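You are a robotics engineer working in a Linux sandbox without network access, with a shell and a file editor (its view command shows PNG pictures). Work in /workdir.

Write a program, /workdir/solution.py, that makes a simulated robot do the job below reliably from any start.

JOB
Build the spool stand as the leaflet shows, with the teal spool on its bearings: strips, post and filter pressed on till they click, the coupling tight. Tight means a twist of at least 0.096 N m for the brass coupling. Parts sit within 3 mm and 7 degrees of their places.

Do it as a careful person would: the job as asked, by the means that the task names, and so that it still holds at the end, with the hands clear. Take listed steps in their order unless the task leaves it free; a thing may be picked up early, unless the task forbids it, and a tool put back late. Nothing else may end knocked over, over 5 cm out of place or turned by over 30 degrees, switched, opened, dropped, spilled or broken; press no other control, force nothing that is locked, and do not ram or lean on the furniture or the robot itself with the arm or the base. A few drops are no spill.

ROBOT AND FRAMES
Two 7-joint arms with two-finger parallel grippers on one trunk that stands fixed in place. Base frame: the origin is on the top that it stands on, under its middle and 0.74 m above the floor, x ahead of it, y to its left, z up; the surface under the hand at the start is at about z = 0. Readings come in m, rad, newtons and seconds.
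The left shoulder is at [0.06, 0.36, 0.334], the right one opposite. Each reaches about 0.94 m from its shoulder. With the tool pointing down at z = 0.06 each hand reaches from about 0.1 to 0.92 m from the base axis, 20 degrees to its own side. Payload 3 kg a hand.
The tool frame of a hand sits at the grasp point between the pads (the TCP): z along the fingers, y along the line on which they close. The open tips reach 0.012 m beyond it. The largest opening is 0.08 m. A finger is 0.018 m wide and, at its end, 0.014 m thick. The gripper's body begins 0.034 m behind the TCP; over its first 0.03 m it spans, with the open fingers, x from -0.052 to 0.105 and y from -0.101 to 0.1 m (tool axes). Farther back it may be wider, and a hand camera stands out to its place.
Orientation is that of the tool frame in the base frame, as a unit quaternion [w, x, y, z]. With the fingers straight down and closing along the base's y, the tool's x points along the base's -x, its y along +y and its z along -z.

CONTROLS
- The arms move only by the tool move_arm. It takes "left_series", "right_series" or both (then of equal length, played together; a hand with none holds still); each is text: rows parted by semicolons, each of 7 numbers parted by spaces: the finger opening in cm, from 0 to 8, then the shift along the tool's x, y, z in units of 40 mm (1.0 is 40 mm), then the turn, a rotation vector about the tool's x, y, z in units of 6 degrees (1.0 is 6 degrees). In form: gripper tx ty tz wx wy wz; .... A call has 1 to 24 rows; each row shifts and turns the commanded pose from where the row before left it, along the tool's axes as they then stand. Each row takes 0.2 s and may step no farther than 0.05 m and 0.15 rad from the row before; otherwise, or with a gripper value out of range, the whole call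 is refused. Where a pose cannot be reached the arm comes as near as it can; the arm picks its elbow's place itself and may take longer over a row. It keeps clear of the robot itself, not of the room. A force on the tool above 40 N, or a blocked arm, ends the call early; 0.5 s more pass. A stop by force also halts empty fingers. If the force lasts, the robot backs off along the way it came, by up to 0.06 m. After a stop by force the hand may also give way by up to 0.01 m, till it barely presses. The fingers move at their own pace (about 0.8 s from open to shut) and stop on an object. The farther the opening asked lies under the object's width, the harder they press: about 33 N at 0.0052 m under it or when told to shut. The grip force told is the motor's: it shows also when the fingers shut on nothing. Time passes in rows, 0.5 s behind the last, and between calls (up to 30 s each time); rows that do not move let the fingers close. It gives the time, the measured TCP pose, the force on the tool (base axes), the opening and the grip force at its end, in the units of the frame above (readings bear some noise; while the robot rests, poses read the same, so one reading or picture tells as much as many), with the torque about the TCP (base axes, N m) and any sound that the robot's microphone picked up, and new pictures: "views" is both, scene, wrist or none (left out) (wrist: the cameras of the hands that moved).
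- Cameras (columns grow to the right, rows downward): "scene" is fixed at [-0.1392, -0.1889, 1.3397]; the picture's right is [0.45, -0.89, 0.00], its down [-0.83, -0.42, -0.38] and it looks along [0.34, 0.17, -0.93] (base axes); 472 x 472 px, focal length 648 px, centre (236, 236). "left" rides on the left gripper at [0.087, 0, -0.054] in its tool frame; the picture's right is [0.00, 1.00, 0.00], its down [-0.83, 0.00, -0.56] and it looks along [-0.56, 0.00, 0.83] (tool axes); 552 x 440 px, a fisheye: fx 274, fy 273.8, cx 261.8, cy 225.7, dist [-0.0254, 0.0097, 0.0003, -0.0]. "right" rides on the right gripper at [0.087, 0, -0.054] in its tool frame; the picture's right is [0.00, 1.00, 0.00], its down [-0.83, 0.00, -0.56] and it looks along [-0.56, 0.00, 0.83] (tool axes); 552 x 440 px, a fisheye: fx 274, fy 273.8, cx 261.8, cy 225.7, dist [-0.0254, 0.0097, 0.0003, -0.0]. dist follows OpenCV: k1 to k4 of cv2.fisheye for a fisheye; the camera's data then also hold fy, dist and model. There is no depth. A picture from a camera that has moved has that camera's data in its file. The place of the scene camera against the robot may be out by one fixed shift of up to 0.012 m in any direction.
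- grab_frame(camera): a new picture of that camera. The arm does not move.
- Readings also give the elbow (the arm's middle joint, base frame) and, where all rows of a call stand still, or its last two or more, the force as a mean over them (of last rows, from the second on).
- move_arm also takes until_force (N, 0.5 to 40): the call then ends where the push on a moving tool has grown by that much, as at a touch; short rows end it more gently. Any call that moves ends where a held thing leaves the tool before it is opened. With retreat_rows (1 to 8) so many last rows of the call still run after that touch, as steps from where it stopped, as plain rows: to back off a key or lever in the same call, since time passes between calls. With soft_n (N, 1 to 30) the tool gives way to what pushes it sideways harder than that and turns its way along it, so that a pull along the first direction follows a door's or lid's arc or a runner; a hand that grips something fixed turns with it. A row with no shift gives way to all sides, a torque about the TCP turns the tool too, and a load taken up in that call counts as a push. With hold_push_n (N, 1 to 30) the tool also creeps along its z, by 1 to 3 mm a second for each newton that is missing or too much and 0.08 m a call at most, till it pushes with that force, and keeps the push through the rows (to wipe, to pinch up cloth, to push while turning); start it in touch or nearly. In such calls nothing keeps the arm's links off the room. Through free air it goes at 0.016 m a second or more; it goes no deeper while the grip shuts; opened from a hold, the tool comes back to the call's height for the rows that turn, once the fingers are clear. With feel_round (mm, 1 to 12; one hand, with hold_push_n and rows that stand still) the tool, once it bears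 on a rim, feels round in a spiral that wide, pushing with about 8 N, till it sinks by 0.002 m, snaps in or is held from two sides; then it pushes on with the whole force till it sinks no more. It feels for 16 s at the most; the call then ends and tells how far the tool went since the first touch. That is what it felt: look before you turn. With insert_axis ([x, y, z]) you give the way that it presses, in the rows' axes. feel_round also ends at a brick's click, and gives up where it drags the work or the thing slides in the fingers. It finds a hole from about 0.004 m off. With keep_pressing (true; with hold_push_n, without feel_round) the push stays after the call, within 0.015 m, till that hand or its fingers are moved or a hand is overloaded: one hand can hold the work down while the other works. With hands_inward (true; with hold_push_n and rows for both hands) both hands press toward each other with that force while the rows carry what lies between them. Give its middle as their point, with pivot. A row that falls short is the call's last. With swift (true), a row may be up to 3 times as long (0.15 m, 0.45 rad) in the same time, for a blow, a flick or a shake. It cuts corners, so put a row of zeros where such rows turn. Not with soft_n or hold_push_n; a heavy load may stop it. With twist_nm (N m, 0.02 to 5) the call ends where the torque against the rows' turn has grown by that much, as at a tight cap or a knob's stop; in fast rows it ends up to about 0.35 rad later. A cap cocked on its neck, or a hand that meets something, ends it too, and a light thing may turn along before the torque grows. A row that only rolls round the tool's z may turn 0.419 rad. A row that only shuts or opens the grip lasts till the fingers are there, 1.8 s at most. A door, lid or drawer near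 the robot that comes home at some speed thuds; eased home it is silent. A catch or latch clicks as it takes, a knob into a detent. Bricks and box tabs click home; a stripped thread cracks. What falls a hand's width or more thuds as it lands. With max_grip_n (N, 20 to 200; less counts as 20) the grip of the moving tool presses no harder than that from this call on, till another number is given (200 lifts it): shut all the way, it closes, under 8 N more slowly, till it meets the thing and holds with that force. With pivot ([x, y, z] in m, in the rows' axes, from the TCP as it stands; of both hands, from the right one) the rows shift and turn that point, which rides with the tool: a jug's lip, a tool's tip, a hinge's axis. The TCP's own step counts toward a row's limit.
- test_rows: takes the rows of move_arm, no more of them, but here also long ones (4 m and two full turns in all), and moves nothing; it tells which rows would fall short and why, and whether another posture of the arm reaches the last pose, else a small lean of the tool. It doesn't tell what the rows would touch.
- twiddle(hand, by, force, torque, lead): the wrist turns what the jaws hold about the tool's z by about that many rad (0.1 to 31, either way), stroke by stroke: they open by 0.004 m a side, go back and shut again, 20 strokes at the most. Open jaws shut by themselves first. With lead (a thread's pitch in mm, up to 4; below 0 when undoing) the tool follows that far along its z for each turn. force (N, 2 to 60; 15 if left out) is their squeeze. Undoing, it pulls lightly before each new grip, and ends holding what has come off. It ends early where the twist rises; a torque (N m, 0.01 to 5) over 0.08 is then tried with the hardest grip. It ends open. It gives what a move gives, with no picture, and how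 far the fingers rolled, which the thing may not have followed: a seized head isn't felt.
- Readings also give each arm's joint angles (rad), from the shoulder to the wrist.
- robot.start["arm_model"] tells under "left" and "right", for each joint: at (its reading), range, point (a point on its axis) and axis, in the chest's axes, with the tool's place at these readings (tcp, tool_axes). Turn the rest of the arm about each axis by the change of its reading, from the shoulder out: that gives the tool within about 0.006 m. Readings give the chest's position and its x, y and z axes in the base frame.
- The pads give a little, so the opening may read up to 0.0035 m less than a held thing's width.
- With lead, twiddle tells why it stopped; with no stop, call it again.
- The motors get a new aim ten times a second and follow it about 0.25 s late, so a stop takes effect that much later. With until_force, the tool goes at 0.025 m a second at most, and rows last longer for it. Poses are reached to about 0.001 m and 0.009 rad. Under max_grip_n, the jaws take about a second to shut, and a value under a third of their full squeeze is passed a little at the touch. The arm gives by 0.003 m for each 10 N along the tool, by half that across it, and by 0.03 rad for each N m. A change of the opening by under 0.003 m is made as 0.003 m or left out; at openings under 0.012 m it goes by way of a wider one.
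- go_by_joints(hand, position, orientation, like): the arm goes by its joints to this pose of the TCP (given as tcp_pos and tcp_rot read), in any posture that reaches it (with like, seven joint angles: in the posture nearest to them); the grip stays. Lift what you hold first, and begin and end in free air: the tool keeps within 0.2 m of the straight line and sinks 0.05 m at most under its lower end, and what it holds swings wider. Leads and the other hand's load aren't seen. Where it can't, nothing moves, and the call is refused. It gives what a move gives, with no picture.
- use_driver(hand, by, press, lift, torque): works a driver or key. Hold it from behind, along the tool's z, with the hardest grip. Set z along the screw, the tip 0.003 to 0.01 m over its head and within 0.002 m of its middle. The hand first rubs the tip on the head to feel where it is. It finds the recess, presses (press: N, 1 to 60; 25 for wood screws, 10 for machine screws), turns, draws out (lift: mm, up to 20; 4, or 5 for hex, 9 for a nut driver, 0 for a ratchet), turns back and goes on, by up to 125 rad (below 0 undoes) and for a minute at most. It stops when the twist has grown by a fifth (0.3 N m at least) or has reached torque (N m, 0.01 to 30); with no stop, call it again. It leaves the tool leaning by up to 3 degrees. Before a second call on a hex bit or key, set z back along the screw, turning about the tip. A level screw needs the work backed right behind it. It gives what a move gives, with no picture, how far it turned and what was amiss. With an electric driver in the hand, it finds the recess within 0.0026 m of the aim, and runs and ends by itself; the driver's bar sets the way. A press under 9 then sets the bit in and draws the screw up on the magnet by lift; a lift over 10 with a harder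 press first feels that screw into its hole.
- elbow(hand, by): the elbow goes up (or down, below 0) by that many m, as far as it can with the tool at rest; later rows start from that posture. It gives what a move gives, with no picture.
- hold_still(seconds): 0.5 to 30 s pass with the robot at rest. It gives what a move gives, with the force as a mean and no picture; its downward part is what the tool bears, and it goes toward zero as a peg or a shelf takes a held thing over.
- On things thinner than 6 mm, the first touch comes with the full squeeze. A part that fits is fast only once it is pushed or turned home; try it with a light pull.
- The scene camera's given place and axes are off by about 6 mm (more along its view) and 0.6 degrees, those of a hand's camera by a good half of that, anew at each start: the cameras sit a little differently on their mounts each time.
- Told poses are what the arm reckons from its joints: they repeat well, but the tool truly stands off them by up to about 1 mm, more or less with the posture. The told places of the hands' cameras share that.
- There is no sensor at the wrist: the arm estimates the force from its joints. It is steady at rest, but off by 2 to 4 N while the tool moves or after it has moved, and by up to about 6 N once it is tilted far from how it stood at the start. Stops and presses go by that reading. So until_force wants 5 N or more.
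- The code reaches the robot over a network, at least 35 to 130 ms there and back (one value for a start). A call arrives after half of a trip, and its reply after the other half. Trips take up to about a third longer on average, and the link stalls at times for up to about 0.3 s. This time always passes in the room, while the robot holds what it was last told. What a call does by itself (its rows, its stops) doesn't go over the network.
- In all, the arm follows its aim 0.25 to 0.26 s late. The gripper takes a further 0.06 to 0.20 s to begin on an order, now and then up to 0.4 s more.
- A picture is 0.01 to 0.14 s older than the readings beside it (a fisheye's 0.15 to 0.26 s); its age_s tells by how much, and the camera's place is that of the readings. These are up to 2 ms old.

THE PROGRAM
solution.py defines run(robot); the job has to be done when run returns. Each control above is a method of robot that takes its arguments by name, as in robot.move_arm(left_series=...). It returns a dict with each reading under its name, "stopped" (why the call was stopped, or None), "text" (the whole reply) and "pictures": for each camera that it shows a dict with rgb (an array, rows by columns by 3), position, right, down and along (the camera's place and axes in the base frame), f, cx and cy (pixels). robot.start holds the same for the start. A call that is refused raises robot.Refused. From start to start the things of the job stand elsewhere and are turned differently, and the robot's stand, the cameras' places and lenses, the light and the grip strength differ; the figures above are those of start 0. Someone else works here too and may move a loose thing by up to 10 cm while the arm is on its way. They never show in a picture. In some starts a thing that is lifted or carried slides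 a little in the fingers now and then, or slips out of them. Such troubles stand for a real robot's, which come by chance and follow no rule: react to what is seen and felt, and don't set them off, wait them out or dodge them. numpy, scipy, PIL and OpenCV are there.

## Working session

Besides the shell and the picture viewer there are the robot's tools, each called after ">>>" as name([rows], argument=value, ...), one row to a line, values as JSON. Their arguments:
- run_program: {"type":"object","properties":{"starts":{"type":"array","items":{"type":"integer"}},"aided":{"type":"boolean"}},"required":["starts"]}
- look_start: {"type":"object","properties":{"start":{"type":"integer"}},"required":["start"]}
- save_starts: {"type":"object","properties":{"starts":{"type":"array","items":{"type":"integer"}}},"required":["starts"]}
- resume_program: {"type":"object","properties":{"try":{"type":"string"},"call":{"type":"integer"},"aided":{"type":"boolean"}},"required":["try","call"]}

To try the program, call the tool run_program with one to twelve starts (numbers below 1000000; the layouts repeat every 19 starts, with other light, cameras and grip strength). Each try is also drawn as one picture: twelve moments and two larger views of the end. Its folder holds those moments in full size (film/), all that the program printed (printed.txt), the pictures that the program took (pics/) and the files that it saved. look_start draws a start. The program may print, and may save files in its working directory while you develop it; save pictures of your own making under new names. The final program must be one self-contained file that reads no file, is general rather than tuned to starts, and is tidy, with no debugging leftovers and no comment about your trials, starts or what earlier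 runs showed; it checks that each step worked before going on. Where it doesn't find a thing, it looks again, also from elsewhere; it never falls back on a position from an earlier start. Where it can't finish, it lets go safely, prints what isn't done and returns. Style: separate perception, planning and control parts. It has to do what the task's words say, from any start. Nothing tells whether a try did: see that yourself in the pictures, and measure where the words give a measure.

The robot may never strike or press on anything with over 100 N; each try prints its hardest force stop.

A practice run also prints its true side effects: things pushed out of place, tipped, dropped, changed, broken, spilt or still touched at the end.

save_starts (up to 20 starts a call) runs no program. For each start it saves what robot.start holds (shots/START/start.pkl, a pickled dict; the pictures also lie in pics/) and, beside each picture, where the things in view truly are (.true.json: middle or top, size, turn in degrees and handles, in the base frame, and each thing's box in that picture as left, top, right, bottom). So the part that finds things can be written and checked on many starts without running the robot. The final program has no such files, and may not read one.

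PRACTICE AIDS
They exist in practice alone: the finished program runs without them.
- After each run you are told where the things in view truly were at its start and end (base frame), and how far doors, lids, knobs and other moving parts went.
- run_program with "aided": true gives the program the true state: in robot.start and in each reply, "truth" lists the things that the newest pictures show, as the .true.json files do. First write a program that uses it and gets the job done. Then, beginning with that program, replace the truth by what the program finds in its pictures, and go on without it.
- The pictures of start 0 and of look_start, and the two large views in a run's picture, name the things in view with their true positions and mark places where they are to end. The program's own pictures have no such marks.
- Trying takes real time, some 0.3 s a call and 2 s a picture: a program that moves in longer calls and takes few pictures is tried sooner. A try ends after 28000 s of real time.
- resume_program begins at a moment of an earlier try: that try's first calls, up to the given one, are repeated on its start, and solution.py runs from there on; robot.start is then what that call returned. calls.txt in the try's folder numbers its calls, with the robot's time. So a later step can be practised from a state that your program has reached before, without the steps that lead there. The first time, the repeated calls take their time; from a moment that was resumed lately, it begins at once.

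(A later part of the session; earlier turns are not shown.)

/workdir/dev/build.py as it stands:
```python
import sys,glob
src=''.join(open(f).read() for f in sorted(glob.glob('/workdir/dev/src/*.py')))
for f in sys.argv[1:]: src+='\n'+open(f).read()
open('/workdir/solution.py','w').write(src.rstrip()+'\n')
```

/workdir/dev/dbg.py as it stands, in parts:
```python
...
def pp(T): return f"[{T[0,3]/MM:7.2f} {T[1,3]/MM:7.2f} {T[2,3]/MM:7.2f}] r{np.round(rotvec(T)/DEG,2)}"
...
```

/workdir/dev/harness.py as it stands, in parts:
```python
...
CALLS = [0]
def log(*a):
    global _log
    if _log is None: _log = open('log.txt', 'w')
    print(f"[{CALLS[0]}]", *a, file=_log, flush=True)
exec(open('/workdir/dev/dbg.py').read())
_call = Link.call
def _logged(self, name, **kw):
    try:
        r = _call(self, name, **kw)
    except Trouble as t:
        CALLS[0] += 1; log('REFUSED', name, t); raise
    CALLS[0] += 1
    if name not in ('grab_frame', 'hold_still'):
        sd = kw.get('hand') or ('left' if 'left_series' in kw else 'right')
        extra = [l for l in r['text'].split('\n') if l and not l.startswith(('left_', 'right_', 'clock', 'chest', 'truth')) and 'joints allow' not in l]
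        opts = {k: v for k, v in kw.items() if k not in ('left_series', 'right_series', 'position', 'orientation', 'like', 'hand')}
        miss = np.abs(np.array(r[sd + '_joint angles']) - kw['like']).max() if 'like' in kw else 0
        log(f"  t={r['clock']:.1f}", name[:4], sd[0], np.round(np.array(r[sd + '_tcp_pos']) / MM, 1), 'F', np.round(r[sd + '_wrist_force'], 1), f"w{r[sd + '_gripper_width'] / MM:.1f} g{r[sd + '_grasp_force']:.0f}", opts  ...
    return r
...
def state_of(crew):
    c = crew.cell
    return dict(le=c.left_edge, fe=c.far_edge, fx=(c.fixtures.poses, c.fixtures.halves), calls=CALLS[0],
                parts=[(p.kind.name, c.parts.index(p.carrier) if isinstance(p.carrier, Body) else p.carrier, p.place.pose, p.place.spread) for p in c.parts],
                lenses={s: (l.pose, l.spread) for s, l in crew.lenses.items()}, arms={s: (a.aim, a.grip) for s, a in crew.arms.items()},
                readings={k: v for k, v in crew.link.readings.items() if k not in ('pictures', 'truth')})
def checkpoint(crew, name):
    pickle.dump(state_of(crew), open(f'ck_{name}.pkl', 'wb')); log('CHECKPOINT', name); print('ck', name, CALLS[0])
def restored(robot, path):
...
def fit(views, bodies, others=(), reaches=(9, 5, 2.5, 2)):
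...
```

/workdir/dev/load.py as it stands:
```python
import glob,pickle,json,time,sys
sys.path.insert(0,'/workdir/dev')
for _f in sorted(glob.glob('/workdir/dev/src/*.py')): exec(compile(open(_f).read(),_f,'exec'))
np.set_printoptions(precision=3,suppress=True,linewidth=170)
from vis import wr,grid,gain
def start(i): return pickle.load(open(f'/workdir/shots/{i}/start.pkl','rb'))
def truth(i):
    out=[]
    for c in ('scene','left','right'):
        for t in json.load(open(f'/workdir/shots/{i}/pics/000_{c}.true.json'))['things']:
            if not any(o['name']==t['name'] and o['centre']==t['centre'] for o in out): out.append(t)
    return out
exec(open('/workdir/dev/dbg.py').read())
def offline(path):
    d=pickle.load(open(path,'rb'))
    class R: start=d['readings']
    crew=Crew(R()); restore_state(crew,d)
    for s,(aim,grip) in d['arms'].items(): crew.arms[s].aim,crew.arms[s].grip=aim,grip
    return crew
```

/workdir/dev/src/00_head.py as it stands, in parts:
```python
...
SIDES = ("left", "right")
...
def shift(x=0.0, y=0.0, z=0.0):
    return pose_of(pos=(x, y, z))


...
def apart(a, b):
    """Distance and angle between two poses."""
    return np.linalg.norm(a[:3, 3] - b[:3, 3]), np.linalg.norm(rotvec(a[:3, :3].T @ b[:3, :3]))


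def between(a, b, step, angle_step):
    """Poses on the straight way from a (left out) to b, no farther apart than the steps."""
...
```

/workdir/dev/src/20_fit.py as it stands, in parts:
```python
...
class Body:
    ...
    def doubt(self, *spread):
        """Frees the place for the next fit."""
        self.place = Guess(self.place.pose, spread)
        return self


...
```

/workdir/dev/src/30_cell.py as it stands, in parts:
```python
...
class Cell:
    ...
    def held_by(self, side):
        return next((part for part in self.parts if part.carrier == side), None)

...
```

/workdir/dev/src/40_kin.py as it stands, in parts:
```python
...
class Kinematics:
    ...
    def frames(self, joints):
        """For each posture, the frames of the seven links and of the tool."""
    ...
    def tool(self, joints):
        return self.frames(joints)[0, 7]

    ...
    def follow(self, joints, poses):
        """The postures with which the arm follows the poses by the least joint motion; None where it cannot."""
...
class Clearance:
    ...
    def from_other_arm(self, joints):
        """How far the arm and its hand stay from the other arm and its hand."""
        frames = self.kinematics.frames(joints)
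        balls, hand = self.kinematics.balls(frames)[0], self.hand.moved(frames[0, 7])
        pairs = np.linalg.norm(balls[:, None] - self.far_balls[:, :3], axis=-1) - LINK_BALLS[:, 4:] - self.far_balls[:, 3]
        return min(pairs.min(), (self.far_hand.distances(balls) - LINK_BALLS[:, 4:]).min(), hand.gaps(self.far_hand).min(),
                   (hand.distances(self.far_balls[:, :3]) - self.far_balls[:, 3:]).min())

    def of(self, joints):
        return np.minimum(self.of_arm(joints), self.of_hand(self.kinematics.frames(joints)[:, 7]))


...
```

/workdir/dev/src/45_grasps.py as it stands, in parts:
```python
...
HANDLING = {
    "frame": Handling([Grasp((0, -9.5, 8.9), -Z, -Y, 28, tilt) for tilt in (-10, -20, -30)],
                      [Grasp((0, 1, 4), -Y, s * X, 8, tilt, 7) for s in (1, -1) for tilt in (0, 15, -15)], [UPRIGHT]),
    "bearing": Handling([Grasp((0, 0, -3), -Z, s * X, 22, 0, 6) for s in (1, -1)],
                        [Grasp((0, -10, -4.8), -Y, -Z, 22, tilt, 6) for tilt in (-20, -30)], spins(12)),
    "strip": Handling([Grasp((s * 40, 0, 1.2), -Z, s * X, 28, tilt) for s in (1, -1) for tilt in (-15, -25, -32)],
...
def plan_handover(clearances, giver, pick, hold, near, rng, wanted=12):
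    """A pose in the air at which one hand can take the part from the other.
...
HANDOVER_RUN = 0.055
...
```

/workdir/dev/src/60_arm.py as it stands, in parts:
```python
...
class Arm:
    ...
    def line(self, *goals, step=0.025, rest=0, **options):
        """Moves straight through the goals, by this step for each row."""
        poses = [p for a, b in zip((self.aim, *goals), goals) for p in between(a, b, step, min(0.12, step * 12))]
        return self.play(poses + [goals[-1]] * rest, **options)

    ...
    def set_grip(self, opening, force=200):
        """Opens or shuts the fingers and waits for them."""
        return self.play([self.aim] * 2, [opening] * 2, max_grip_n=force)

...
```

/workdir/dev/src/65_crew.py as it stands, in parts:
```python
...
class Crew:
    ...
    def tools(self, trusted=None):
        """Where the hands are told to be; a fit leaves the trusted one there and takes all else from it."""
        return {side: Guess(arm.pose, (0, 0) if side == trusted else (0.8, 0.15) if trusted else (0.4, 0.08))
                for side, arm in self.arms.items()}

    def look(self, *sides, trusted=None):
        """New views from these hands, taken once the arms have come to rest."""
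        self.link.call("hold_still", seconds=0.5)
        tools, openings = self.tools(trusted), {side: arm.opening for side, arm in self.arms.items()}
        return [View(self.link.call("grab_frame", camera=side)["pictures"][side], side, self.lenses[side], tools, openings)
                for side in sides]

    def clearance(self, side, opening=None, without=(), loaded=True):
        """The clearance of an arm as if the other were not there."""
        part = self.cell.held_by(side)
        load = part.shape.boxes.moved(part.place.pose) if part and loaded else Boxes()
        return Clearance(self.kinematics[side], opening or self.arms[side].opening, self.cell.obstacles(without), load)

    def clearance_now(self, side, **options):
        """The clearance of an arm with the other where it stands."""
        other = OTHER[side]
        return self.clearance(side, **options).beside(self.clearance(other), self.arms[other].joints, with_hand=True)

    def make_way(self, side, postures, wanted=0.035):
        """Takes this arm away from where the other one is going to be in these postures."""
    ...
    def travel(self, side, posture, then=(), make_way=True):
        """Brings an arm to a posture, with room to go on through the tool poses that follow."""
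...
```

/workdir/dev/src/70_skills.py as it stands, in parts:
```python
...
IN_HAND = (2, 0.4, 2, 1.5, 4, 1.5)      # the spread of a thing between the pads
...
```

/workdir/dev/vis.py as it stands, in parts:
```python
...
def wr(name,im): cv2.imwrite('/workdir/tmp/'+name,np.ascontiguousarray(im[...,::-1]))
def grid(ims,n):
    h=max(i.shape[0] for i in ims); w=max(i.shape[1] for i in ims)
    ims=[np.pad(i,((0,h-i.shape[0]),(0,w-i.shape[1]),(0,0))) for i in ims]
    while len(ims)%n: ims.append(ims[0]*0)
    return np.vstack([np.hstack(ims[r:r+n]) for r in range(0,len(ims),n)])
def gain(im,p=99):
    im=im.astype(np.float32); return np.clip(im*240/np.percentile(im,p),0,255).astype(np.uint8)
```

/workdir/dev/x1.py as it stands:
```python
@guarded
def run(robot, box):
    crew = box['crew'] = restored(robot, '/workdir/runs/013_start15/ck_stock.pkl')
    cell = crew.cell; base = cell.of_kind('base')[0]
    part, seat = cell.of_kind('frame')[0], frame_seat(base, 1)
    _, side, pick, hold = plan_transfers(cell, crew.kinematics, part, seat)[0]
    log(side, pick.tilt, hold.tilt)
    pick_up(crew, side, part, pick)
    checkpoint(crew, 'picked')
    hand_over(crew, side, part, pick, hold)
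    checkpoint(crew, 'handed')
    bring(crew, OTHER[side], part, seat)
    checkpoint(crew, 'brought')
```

>>> resume_program(try="013_start15", call=41, aided=true)

```text
start 15: the program ran to its end; ended at 81 s after 23 calls; force stops 0; side effects: rs side is still touched; picture: runs/014_start15/film.png
truly, at the start (base frame, m): white stand base middle [0.246, 0.004, 0.007], turned 96.0 degrees; blue side frame middle [0.435, -0.091, 0.012], turned -44.0 degrees; blue side frame middle [0.308, 0.157, 0.012], turned -87.0 degrees; ball bearing middle [0.189, -0.129, 0.015], turned -73.0 degrees; ball bearing middle [0.229, -0.117, 0.015], turned -73.0 degrees; ball bearing middle [0.27, -0.105, 0.015], turned -73.0 degrees; ball bearing middle [0.31, -0.093, 0.015], turned -73.0 degrees; teal filament spool middle [0.333, -0.261, 0.084], turned -10.0 degrees; yellow cover strip middle [0.381, 0.131, 0.005], turned -88.0 degrees; yellow cover strip middle [0.467, 0.1, 0.005], turned -76.0 degrees; blue guide post middle [0.238, 0.302, 0.01], turned -96.0 degrees; brass coupling middle [0.461, 0.241, 0.009], turned 46.0 degrees; pink dust filter middle [0.23, 0.144, 0.011], turned 8.0 degrees; leaflet middle [0.62, -0.055, 0.133], turned -91.0 degrees; blue radio module middle [0.425, -0.395, 0.007], turned -90.0 degrees; green motor driver middle [0.415, -0.45, 0.011], turned -90.0 degrees
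truly, at the end (base frame, m): white stand base middle [0.246, 0.004, 0.007], turned 96.0 degrees; blue side frame middle [0.435, -0.091, 0.012], turned -44.0 degrees; blue side frame middle [0.308, 0.157, 0.077], turned -87.0 degrees; ball bearing middle [0.27, -0.105, 0.015], turned -73.0 degrees; ball bearing middle [0.31, -0.093, 0.015], turned -73.0 degrees; teal filament spool middle [0.333, -0.261, 0.084], turned -10.0 degrees; yellow cover strip middle [0.381, 0.131, 0.005], turned -88.0 degrees; yellow cover strip middle [0.467, 0.1, 0.005], turned -76.0 degrees; blue guide post middle [0.238, 0.302, 0.01], turned -96.0 degrees; brass coupling middle [0.461, 0.241, 0.009], turned 46.0 degrees; pink dust filter middle [0.23, 0.144, 0.011], turned 8.0 degrees; grey bearing holder middle [0.249, -0.111, 0.008], turned -73.0 degrees; leaflet middle [0.62, -0.055, 0.133], turned -91.0 degrees; grey spool chock middle [0.333, -0.261, 0.011], turned -100.0 degrees
ck picked 62
failed: go_by_joints was refused: it found no way there; nothing moved
ck fail 64
```

```bash
cd /workdir; d=$(ls -d runs/* | tail -1); echo $d; cat $d/log.txt
```

```text
runs/014_start15
[41] right -10 0
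[42]   t=55.0 move r [250.4  20.   54.3] F [0.4 0.9 1.9] w36.4 g0 {'max_grip_n': 200}  
[43]   t=58.2 go_b r [461.1  46.6 269.1] F [-3.  -1.1  0.4] w36.4 g0  miss0.12 
[44]   t=61.3 go_b r [591.6 -79.9 534.7] F [-1.8 -2.3  2.7] w36.4 g0   
[45]   t=62.7 go_b r [490.1  97.5 311.8] F [-1.  -0.1  2.9] w36.4 g0   
[46]   t=64.1 go_b r [306.4 157.1  86.5] F [-2.3  0.8  1.8] w36.4 g0   
[47]   t=64.9 move r [306.7 157.   86.9] F [-1.9  0.3  1.5] w36.4 g0   
[49]    fit frame 1.00 n153 [ 0.87 -0.31 -0.52]mm [ 0.01  0.02 -0.05]deg
[50]   t=67.2 move r [307.8 157.1  46.2] F [-2.3  0.   1.2] w36.4 g0   
[52]    fit frame 0.95 n150 [0.01 0.27 0.  ]mm [0.01 0.03 0.13]deg
[53]   t=70.2 move r [307.6 157.2  21.9] F [-1.9 -0.3  2.3] w36.4 g0 {'until_force': 10}  
[54]   t=71.0 move r [307.6 157.3  21.9] F [-1.8 -0.8  4.9] w36.4 g0   
[55]   t=71.8 move r [307.6 157.3  21.8] F [-2.2 -1.8  7.3] w36.4 g0   
[56]   t=72.6 move r [307.4 157.2  21.9] F [-1.8 -0.3  3.1] w36.4 g0   
[57]   t=73.4 move r [307.5 157.3  21.9] F [-1.4  0.   4.3] w36.4 g0   
[58]   t=74.8 move r [307.5 157.4  21.9] F [-1.5 -1.   5.8] w27.0 g38 {'max_grip_n': 200}  
[59]   t=76.4 move r [307.4 157.2  41. ] F [-2.8 -0.2  0.7] w27.0 g38   
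[60]   t=77.5 move r [307.  157.2  87.3] F [-0.7  0.2  2.5] w27.0 g38   
[62]    fit frame 0.90 n96 [-0.2   0.02  0.12]mm [-0.1   0.13 -0.1 ]deg
[62] CHECKPOINT picked
[63]   t=81.3 move l [526.3 298.7 300.8] F [ 2.   0.8 -1.6] w15.5 g0 {'max_grip_n': 200}  
[64] REFUSED go_by_joints go_by_joints was refused: it found no way there; nothing moved
[64] Traceback (most recent call last):
  File "solution.py", line 1593, in run
    body(robot, box)
    ~~~~^^^^^^^^^^^^
  File "solution.py", line 1630, in run
    hand_over(crew, side, part, pick, hold)
    ~~~~~~~~~^^^^^^^^^^^^^^^^^^^^^^^^^^^^^^
  File "solution.py", line 1504, in hand_over
    crew.travel(giver, giving)
    ~~~~~~~~~~~^^^^^^^^^^^^^^^
  File "solution.py", line 1392, in travel
    return arm.swing(path)
           ~~~~~~~~~^^^^^^
  File "solution.py", line 1311, in swing
    reply = self.link.call("go_by_joints", hand=self.side, position=goal[:3, 3].tolist(),
                           orientation=quaternion.tolist(), like=joints.tolist())
  File "solution.py", line 1546, in _logged
    r = _call(self, name, **kw)
  File "solution.py", line 1227, in call
    raise Trouble(f"{name} was refused: {refusal}") from None
<run_path>.Trouble: go_by_joints was refused: it found no way there; nothing moved

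[64] CHECKPOINT fail
```

```bash
cd /workdir; python3 - <<'EOF'
p='dev/harness.py'; s=open(p).read()
s=s.replace("log('REFUSED', name, t)","log('REFUSED', name, t, {k: np.round(v, 3) if isinstance(v, list) else v for k, v in kw.items()}, [np.round(self.readings[s + '_joint angles'], 2) for s in SIDES])")
open(p,'w').write(s)
EOF
cat > /tmp/a.py <<'EOF'
exec(open('dev/load.py').read())
crew=offline('runs/014_start15/ck_picked.pkl')
part=crew.cell.held_by('right'); h=HANDLING['frame']; pick=h.picks[0]
giver,taker='right','left'
for hold in h.holds[:1]+h.holds[3:4]:
    t0=time.time()
    clearances = {giver: crew.clearance(giver), taker: crew.clearance(taker, hold.opening)}
    plan = plan_handover(clearances, giver, pick, hold, np.array([0.36, 0, 0.24]), crew.rng)
    print(time.time()-t0,plan[0],pp(plan[1]),plan[2],plan[3],crew.arms['right'].joints, crew.kinematics['right'].tool(plan[2]), crew.kinematics['left'].tool(plan[3]),sep='\n')
print(crew.kinematics['right'].low,crew.kinematics['right'].high)
EOF
python3 /tmp/a.py
```

```text
0.35025763511657715
0.42900059888933684
[ 364.90    9.38  271.08] r[60.02 33.23 81.3 ]
[ 0.648  0.459 -0.147  1.788  0.787  1.966 -2.848]
[ 0.847 -0.325  0.234  2.481 -0.596  0.949 -0.347]
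[ 1.049  0.456  0.079  2.171 -0.422  0.466  1.438]
[[ 0.352 -0.126 -0.928  0.39 ]
 [ 0.195 -0.959  0.204  0.006]
 [-0.916 -0.253 -0.313  0.272]
 [ 0.     0.     0.     1.   ]]
[[ 0.126  0.853  0.507  0.334]
 [ 0.959 -0.235  0.157 -0.002]
 [ 0.253  0.467 -0.847  0.331]
 [ 0.     0.     0.     1.   ]]
0.2692711353302002
0.5606068660685098
[ 416.31   38.99  321.62] r[ 18.33  -8.07 -42.06]
[ 0.79  -0.282  0.054  2.554 -0.02   0.353  0.032]
[ 0.247  0.13  -0.031  2.074  0.983  1.755 -0.798]
[ 1.049  0.456  0.079  2.171 -0.422  0.466  1.438]
[[-0.584 -0.736  0.343  0.404]
 [-0.645  0.677  0.354  0.026]
 [-0.493 -0.015 -0.87   0.339]
 [ 0.     0.     0.     1.   ]]
[[-0.736  0.237 -0.635  0.459]
 [ 0.677  0.237 -0.697  0.085]
 [-0.015 -0.942 -0.335  0.348]
 [ 0.     0.     0.     1.   ]]
[-2.862 -1.728 -2.862  0.105 -2.862 -0.576 -3.648] [2.862 1.728 2.862 3.037 2.862 3.124 2.077]
```

```bash
cd /workdir; python3 - <<'EOF'
p='dev/harness.py'; s=open(p).read()
s=s.replace("calls=CALLS[0],","calls=CALLS[0], rng=pickle.dumps(crew.rng),")
open(p,'w').write(s)
p='dev/dbg.py'; s=open(p).read()
s=s.replace("    c = crew.cell\n    c.left_edge","    c = crew.cell\n    if 'rng' in d: crew.rng = pickle.loads(d['rng'])\n    c.left_edge")
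open(p,'w').write(s)
EOF
python3 dev/build.py dev/harness.py dev/x1.py
```

```text
(no output)
```

>>> resume_program(try="013_start15", call=41, aided=true)

```text
start 15: the program ran to its end; ended at 83 s after 23 calls; force stops 0; side effects: rs side is still touched; picture: runs/015_start15/film.png
truly, at the start (base frame, m): white stand base middle [0.246, 0.004, 0.007], turned 96.0 degrees; blue side frame middle [0.435, -0.091, 0.012], turned -44.0 degrees; blue side frame middle [0.308, 0.157, 0.012], turned -87.0 degrees; ball bearing middle [0.189, -0.129, 0.015], turned -73.0 degrees; ball bearing middle [0.229, -0.117, 0.015], turned -73.0 degrees; ball bearing middle [0.27, -0.105, 0.015], turned -73.0 degrees; ball bearing middle [0.31, -0.093, 0.015], turned -73.0 degrees; teal filament spool middle [0.333, -0.261, 0.084], turned -10.0 degrees; yellow cover strip middle [0.381, 0.131, 0.005], turned -88.0 degrees; yellow cover strip middle [0.467, 0.1, 0.005], turned -76.0 degrees; blue guide post middle [0.238, 0.302, 0.01], turned -96.0 degrees; brass coupling middle [0.461, 0.241, 0.009], turned 46.0 degrees; pink dust filter middle [0.23, 0.144, 0.011], turned 8.0 degrees; leaflet middle [0.62, -0.055, 0.133], turned -91.0 degrees; blue radio module middle [0.425, -0.395, 0.007], turned -90.0 degrees; green motor driver middle [0.415, -0.45, 0.011], turned -90.0 degrees
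truly, at the end (base frame, m): white stand base middle [0.246, 0.004, 0.007], turned 96.0 degrees; blue side frame middle [0.435, -0.091, 0.012], turned -44.0 degrees; blue side frame middle [0.309, 0.157, 0.076], turned -87.0 degrees; ball bearing middle [0.27, -0.105, 0.015], turned -73.0 degrees; ball bearing middle [0.31, -0.093, 0.015], turned -73.0 degrees; teal filament spool middle [0.333, -0.261, 0.084], turned -10.0 degrees; yellow cover strip middle [0.381, 0.131, 0.005], turned -88.0 degrees; yellow cover strip middle [0.467, 0.1, 0.005], turned -76.0 degrees; blue guide post middle [0.238, 0.302, 0.01], turned -96.0 degrees; brass coupling middle [0.461, 0.241, 0.009], turned 46.0 degrees; pink dust filter middle [0.23, 0.144, 0.011], turned 8.0 degrees; grey bearing holder middle [0.249, -0.111, 0.008], turned -73.0 degrees; leaflet middle [0.62, -0.055, 0.133], turned -91.0 degrees; grey spool chock middle [0.333, -0.261, 0.011], turned -100.0 degrees
ck picked 62
failed: go_by_joints was refused: it found no way there; nothing moved
ck fail 64
```

```bash
cd /workdir; cat > dev/last.sh <<'EOF'
#!/bin/bash
# last.sh [from call] : log of the newest run
d=$(ls -d /workdir/runs/* | tail -1); echo $d
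awk -v n=${1:-0} '/^\[[0-9]+\]/{c=substr($1,2)+0} c>=n' $d/log.txt | grep -v '^ *[~^]*$' | cut -c1-${2:-220}
EOF
chmod +x dev/last.sh; dev/last.sh 62 600 | head -40
```

```text
/workdir/runs/015_start15
[62]    fit frame 0.86 n96 [0.08 0.1  0.2 ]mm [-0.07  0.45 -0.45]deg
[62] CHECKPOINT picked
[63]   t=83.3 move l [526.1 298.6 300.8] F [ 2.2  0.6 -1.4] w15.5 g0 {'max_grip_n': 200}  
[64] REFUSED go_by_joints go_by_joints was refused: it found no way there; nothing moved {'hand': 'right', 'position': array([0.449, 0.114, 0.331]), 'orientation': array([ 0.272, -0.059,  0.956,  0.09 ]), 'like': array([ 0.884,  0.022,  0.016,  2.206, -0.635,  0.478,  1.283])} [array([ 0.15, -0.21,  0.04,  2.41, -0.27,  0.92, -1.61]), array([ 1.06,  0.46,  0.07,  2.17, -0.42,  0.47,  1.44])]
[64] Traceback (most recent call last):
  File "solution.py", line 1593, in run
    body(robot, box)
  File "solution.py", line 1630, in run
    hand_over(crew, side, part, pick, hold)
  File "solution.py", line 1504, in hand_over
    crew.travel(giver, giving)
  File "solution.py", line 1392, in travel
    return arm.swing(path)
  File "solution.py", line 1311, in swing
    reply = self.link.call("go_by_joints", hand=self.side, position=goal[:3, 3].tolist(),
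                           orientation=quaternion.tolist(), like=joints.tolist())
  File "solution.py", line 1546, in _logged
    r = _call(self, name, **kw)
  File "solution.py", line 1227, in call
    raise Trouble(f"{name} was refused: {refusal}") from None
<run_path>.Trouble: go_by_joints was refused: it found no way there; nothing moved
[64] CHECKPOINT fail
```

```bash
cd /workdir; cat > /tmp/a.py <<'EOF'
exec(open('dev/load.py').read())
crew=offline('runs/015_start15/ck_fail.pkl')
q=np.array([ 0.884,  0.022,  0.016,  2.206, -0.635,  0.478,  1.283])
now=crew.clearance_now('right')
st=np.linspace(crew.arms['right'].joints,q,8)
print(now.of(st)); print([round(now.from_other_arm(s),3) for s in st])
print(crew.arms['left'].pose)
print(crew.kinematics['right'].tool(q))
for s,j in (('left',crew.arms['left'].joints),('right',q)):
    F=crew.kinematics[s].frames(j); print(F[0,:,:3,3])
EOF
python3 /tmp/a.py
```

```text
[0.019 0.022 0.027 0.033 0.041 0.05  0.05  0.045]
[np.float64(0.14), np.float64(0.12), np.float64(0.098), np.float64(0.083), np.float64(0.077), np.float64(0.063), np.float64(0.059), np.float64(0.045)]
[[ 0.374  0.923  0.085  0.526]
 [ 0.899 -0.384  0.21   0.299]
 [ 0.226 -0.002 -0.974  0.301]
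 [ 0.     0.     0.     1.   ]]
[[-0.845 -0.161  0.51   0.449]
 [-0.063  0.977  0.204  0.114]
 [-0.531  0.14  -0.836  0.331]
 [ 0.     0.     0.     1.   ]]
[[ 0.06   0.36   0.334]
 [ 0.06   0.36   0.334]
 [-0.006  0.37   0.643]
 [ 0.073  0.355  0.66 ]
 [ 0.426  0.286  0.502]
 [ 0.426  0.286  0.502]
 [ 0.508  0.255  0.503]
 [ 0.526  0.299  0.301]]
[[ 0.06  -0.36   0.334]
 [ 0.06  -0.36   0.334]
 [ 0.064 -0.354  0.65 ]
 [ 0.115 -0.29   0.648]
 [ 0.336 -0.012  0.479]
 [ 0.336 -0.012  0.479]
 [ 0.343  0.072  0.504]
 [ 0.449  0.114  0.331]]
```

View /workdir/runs/015_start15/film.png

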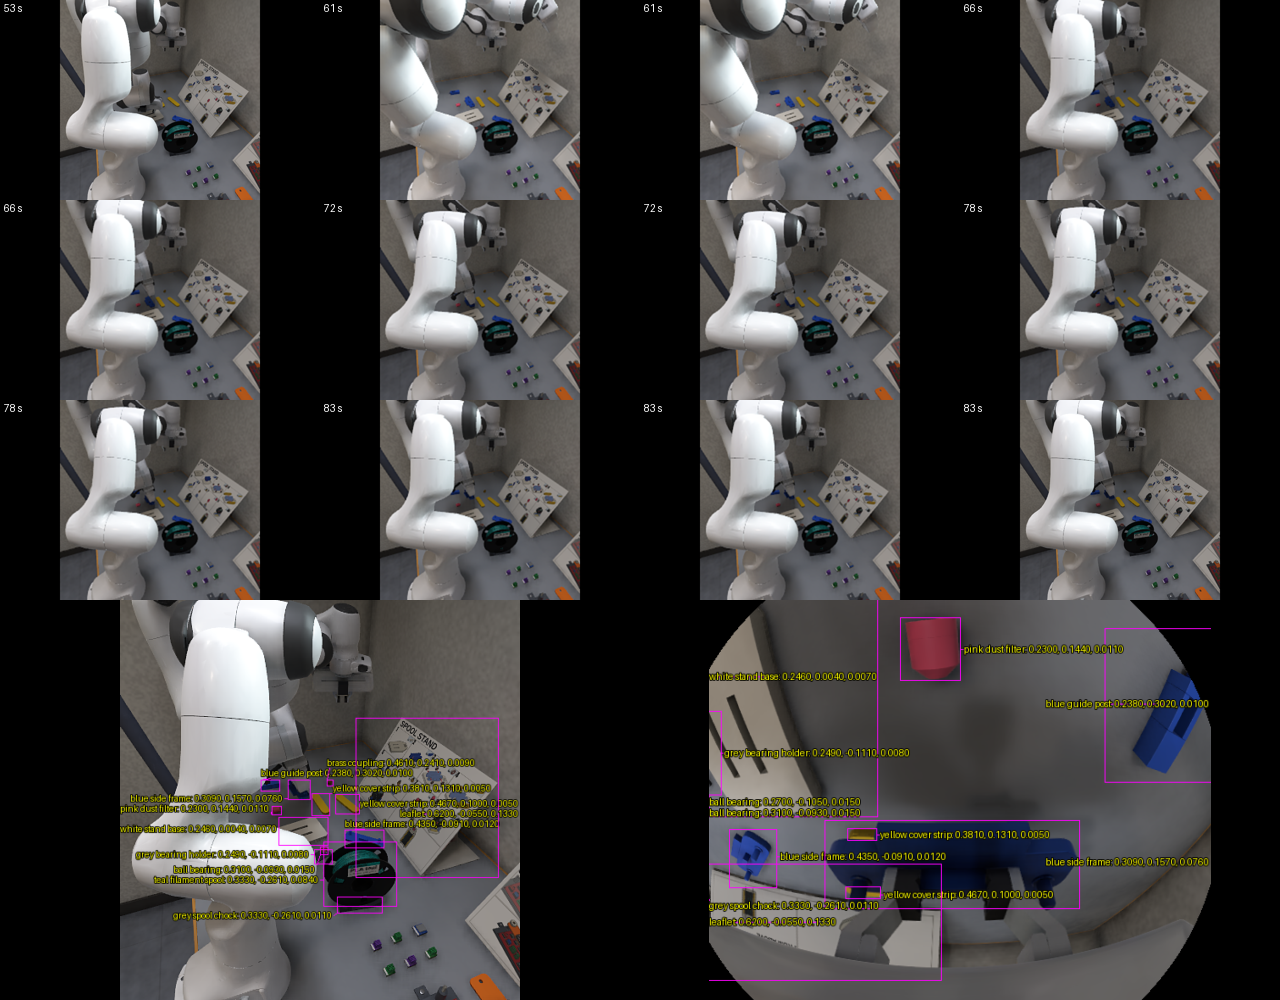

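```bash
cd /workdir; cat > dev/x1.py <<'EOF'
@guarded
def run(robot, box):
    crew = box['crew'] = restored(robot, '/workdir/runs/015_start15/ck_picked.pkl')
    cell = crew.cell; part = cell.held_by('right'); h = HANDLING['frame']; pick, hold = h.picks[0], h.holds[0]
    giver, taker = 'right', 'left'
    give, take = crew.arms[giver], crew.arms[taker]
    clearances = {giver: crew.clearance(giver), taker: crew.clearance(taker, hold.opening)}
    _, pose, giving, taking = plan_handover(clearances, giver, pick, hold, np.array([0.36, 0, 0.24]), crew.rng)
    take.set_grip(hold.opening)
    crew.make_way(taker, list(np.linspace(give.joints, giving, 8)), 0.12)
    crew.travel(giver, giving)
    K = take.kinematics; T = K.tool(taking)
    for d in (0.16, 0.12, 0.09, 0.07, 0.05, 0.03, 0.015, 0.0):
        q = K.follow(taking, between(T, T @ shift(z=-d), 0.02, 0.1))[-1]
        gap = crew.clearance_now(taker).from_other_arm(q)
        try:
            crew.travel(taker, q, make_way=False); log('ok', d, gap)
        except Trouble as t:
            log('no', d, gap, t)
    for distance in (HANDOVER_RUN, 0.028):
        goal = part.pose(crew.tools()) @ hold.pose @ shift(z=-distance)
        take.line(goal); log(distance, apart(goal, take.pose), crew.clearance_now(taker, loaded=False).from_other_arm(take.joints))
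        views = crew.look(*SIDES, trusted=taker)
        fit(views, [part.doubt(*IN_HAND)], crew.cell.parts)
    goal = part.pose(views[0].tools) @ hold.pose
    take.line(goal @ shift(z=-0.028), goal, step=0.005, until_force=10); log(apart(goal, take.pose))
    checkpoint(crew, 'near')
EOF
python3 dev/build.py dev/harness.py dev/x1.py; sed -n 60,64p runs/015_start15/calls.txt
```

```text
60 79.3 s move_arm
61 80.4 s hold_still
62 80.5 s grab_frame
63 83.3 s move_arm
```

>>> resume_program(try="015_start15", call=62, aided=true)

```text
start 15: the program ran to its end; ended at 107 s after 22 calls; force stops 0; side effects: rs side is still touched; picture: runs/016_start15/film.png
truly, at the start (base frame, m): white stand base middle [0.246, 0.004, 0.007], turned 96.0 degrees; blue side frame middle [0.435, -0.091, 0.012], turned -44.0 degrees; blue side frame middle [0.308, 0.157, 0.012], turned -87.0 degrees; ball bearing middle [0.189, -0.129, 0.015], turned -73.0 degrees; ball bearing middle [0.229, -0.117, 0.015], turned -73.0 degrees; ball bearing middle [0.27, -0.105, 0.015], turned -73.0 degrees; ball bearing middle [0.31, -0.093, 0.015], turned -73.0 degrees; teal filament spool middle [0.333, -0.261, 0.084], turned -10.0 degrees; yellow cover strip middle [0.381, 0.131, 0.005], turned -88.0 degrees; yellow cover strip middle [0.467, 0.1, 0.005], turned -76.0 degrees; blue guide post middle [0.238, 0.302, 0.01], turned -96.0 degrees; brass coupling middle [0.461, 0.241, 0.009], turned 46.0 degrees; pink dust filter middle [0.23, 0.144, 0.011], turned 8.0 degrees; leaflet middle [0.62, -0.055, 0.133], turned -91.0 degrees; blue radio module middle [0.425, -0.395, 0.007], turned -90.0 degrees; green motor driver middle [0.415, -0.45, 0.011],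 turned -90.0 degrees
truly, at the end (base frame, m): white stand base middle [0.246, 0.004, 0.007], turned 96.0 degrees; blue side frame middle [0.435, -0.091, 0.012], turned -44.0 degrees; blue side frame middle [0.384, -0.097, 0.296], turned 37.0 degrees; ball bearing middle [0.189, -0.129, 0.015], turned -73.0 degrees; ball bearing middle [0.229, -0.117, 0.015], turned -73.0 degrees; ball bearing middle [0.27, -0.105, 0.015], turned -73.0 degrees; ball bearing middle [0.31, -0.093, 0.015], turned -73.0 degrees; teal filament spool middle [0.333, -0.261, 0.084], turned -10.0 degrees; yellow cover strip middle [0.381, 0.131, 0.005], turned -88.0 degrees; yellow cover strip middle [0.467, 0.1, 0.005], turned -76.0 degrees; blue guide post middle [0.238, 0.302, 0.01], turned -96.0 degrees; brass coupling middle [0.461, 0.241, 0.009], turned 46.0 degrees; pink dust filter middle [0.23, 0.144, 0.011], turned 8.0 degrees; leaflet middle [0.62, -0.055, 0.133], turned -91.0 degrees; grey bearing holder middle [0.249, -0.111, 0.008], turned -73.0 degrees; grey spool chock middle [0.333, -0.261, 0.011], turned -100.0 degrees
ck near 84
```

```bash
cd /workdir; dev/last.sh 0 200 | head -70
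```

```text
/workdir/runs/016_start15
[63]   t=83.3 move l [526.4 298.8 300.6] F [ 2.1  0.7 -1.4] w15.5 g0 {'max_grip_n': 200}  
[64]   t=86.0 go_b r [384.    4.9 123.4] F [-0.2  3.4  0.4] w27.0 g38   
[65]   t=88.7 go_b r [375.9 -79.  186.5] F [ 1.   3.  -2.1] w27.0 g38   
[66]   t=91.4 go_b r [ 388.5 -104.8  300.2] F [ 2.7  0.2 -3.7] w27.0 g38   
[67]   t=92.9 go_b l [434.3  89.  395.5] F [ 1.7  0.9 -0.8] w15.5 g0   
[68]   t=94.5 go_b l [247.5 -34.1 482.1] F [ 1.8  0.  -1.3] w15.5 g0   
[68] ok 0.16 0.13149954816263254
[69]   t=95.5 go_b l [270.8 -42.9 449.9] F [ 1.5 -0.3 -0.6] w15.5 g0   
[69] ok 0.12 0.12429361493265913
[70]   t=96.4 go_b l [287.2 -50.5 426.1] F [ 2.8  0.  -0.4] w15.5 g0   
[70] ok 0.09 0.10977555961896145
[71]   t=97.3 go_b l [298.  -55.5 410. ] F [ 1.8  0.  -1.7] w15.5 g0   
[71] ok 0.07 0.08998543997145608
[72]   t=98.2 go_b l [309.4 -59.5 394. ] F [ 1.6 -0.6 -0.5] w15.5 g0   
[72] ok 0.05 0.06977595843536187
[73]   t=99.1 go_b l [320.3 -64.5 378.3] F [ 2.1  0.4 -1.3] w15.5 g0   
[73] ok 0.03 0.05550502678647393
[74]   t=99.9 go_b l [328.4 -68.  366.5] F [ 1.1 -0.3 -1. ] w15.5 g0   
[74] ok 0.015 0.05323090489643059
[75]   t=100.8 go_b l [337.1 -71.4 353.9] F [ 1.1  0.1 -0.3] w15.5 g0   
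[75] ok 0.0 0.041198375425217745
[76]   t=101.6 move l [336.8 -71.5 354. ] F [ 1.4 -0.1 -0.4] w15.5 g0   
[76] 0.055 (np.float64(0.00013967082562003167), np.float64(0.0040382234150648675)) 0.0424865310029867
[79]    fit frame 0.85 n268 [-0.01  0.03 -0.43]mm [ 0.09 -0.58  0.47]deg
[79]    tools r[ 0.05 -0.81 -0.18]mm [0.01 0.02 0.02]deg
[80]   t=104.0 move l [352.2 -78.7 333.6] F [ 1.2  0.4 -0.4] w15.5 g0   
[80] 0.028 (np.float64(0.0006578849558339816), np.float64(0.007372425265119837)) 0.014677368035788113
[83]    fit frame 0.79 n248 [ 0.21  0.06 -0.06]mm [0.06 0.28 0.09]deg
[83]    tools r[-0.05 -1.15 -0.48]mm [0.   0.03 0.04]deg
[84]   t=107.4 move l [368.2 -85.6 310. ] F [ 2.1  1.1 -0.4] w15.5 g0 {'until_force': 10}  
[84] (np.float64(0.0005208932835863313), np.float64(0.00502689411121137))
[84] CHECKPOINT near
```

```bash
cd /workdir; cat > dev/fits.py <<'EOF'
# fits.py call call ... : montage of the newest run's fit overlays -> tmp/a.png
import sys,glob,cv2,os
sys.path.insert(0,'/workdir/dev')
from vis import *
d=os.environ.get('RUN') and glob.glob('/workdir/runs/'+os.environ['RUN']+'*')[0] or sorted(glob.glob('/workdir/runs/*'))[-1]
S=int(os.environ.get('S',460))
ims=[]
for a in sys.argv[1:]:
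    lo,hi=(a.split('-')*2)[:2]
    for f in sorted(glob.glob(d+'/fits/*.png')):
        if int(lo)<=int(os.path.basename(f)[:4])<=int(hi):
            im=cv2.imread(f)[...,::-1]; k=S/max(im.shape[:2]); im=cv2.resize(im,None,fx=k,fy=k,interpolation=cv2.INTER_AREA)
            im=gain(im,99.5) if im.max()<200 else im
            im=np.ascontiguousarray(im); cv2.putText(im,os.path.basename(f)[:6],(3,14),0,0.5,(255,255,255),1); ims.append(im)
wr('a.png',grid(ims,min(len(ims),int(os.environ.get('N',3)))))
EOF
N=2 S=560 python3 dev/fits.py 78-83
```

```text
(no output)
```

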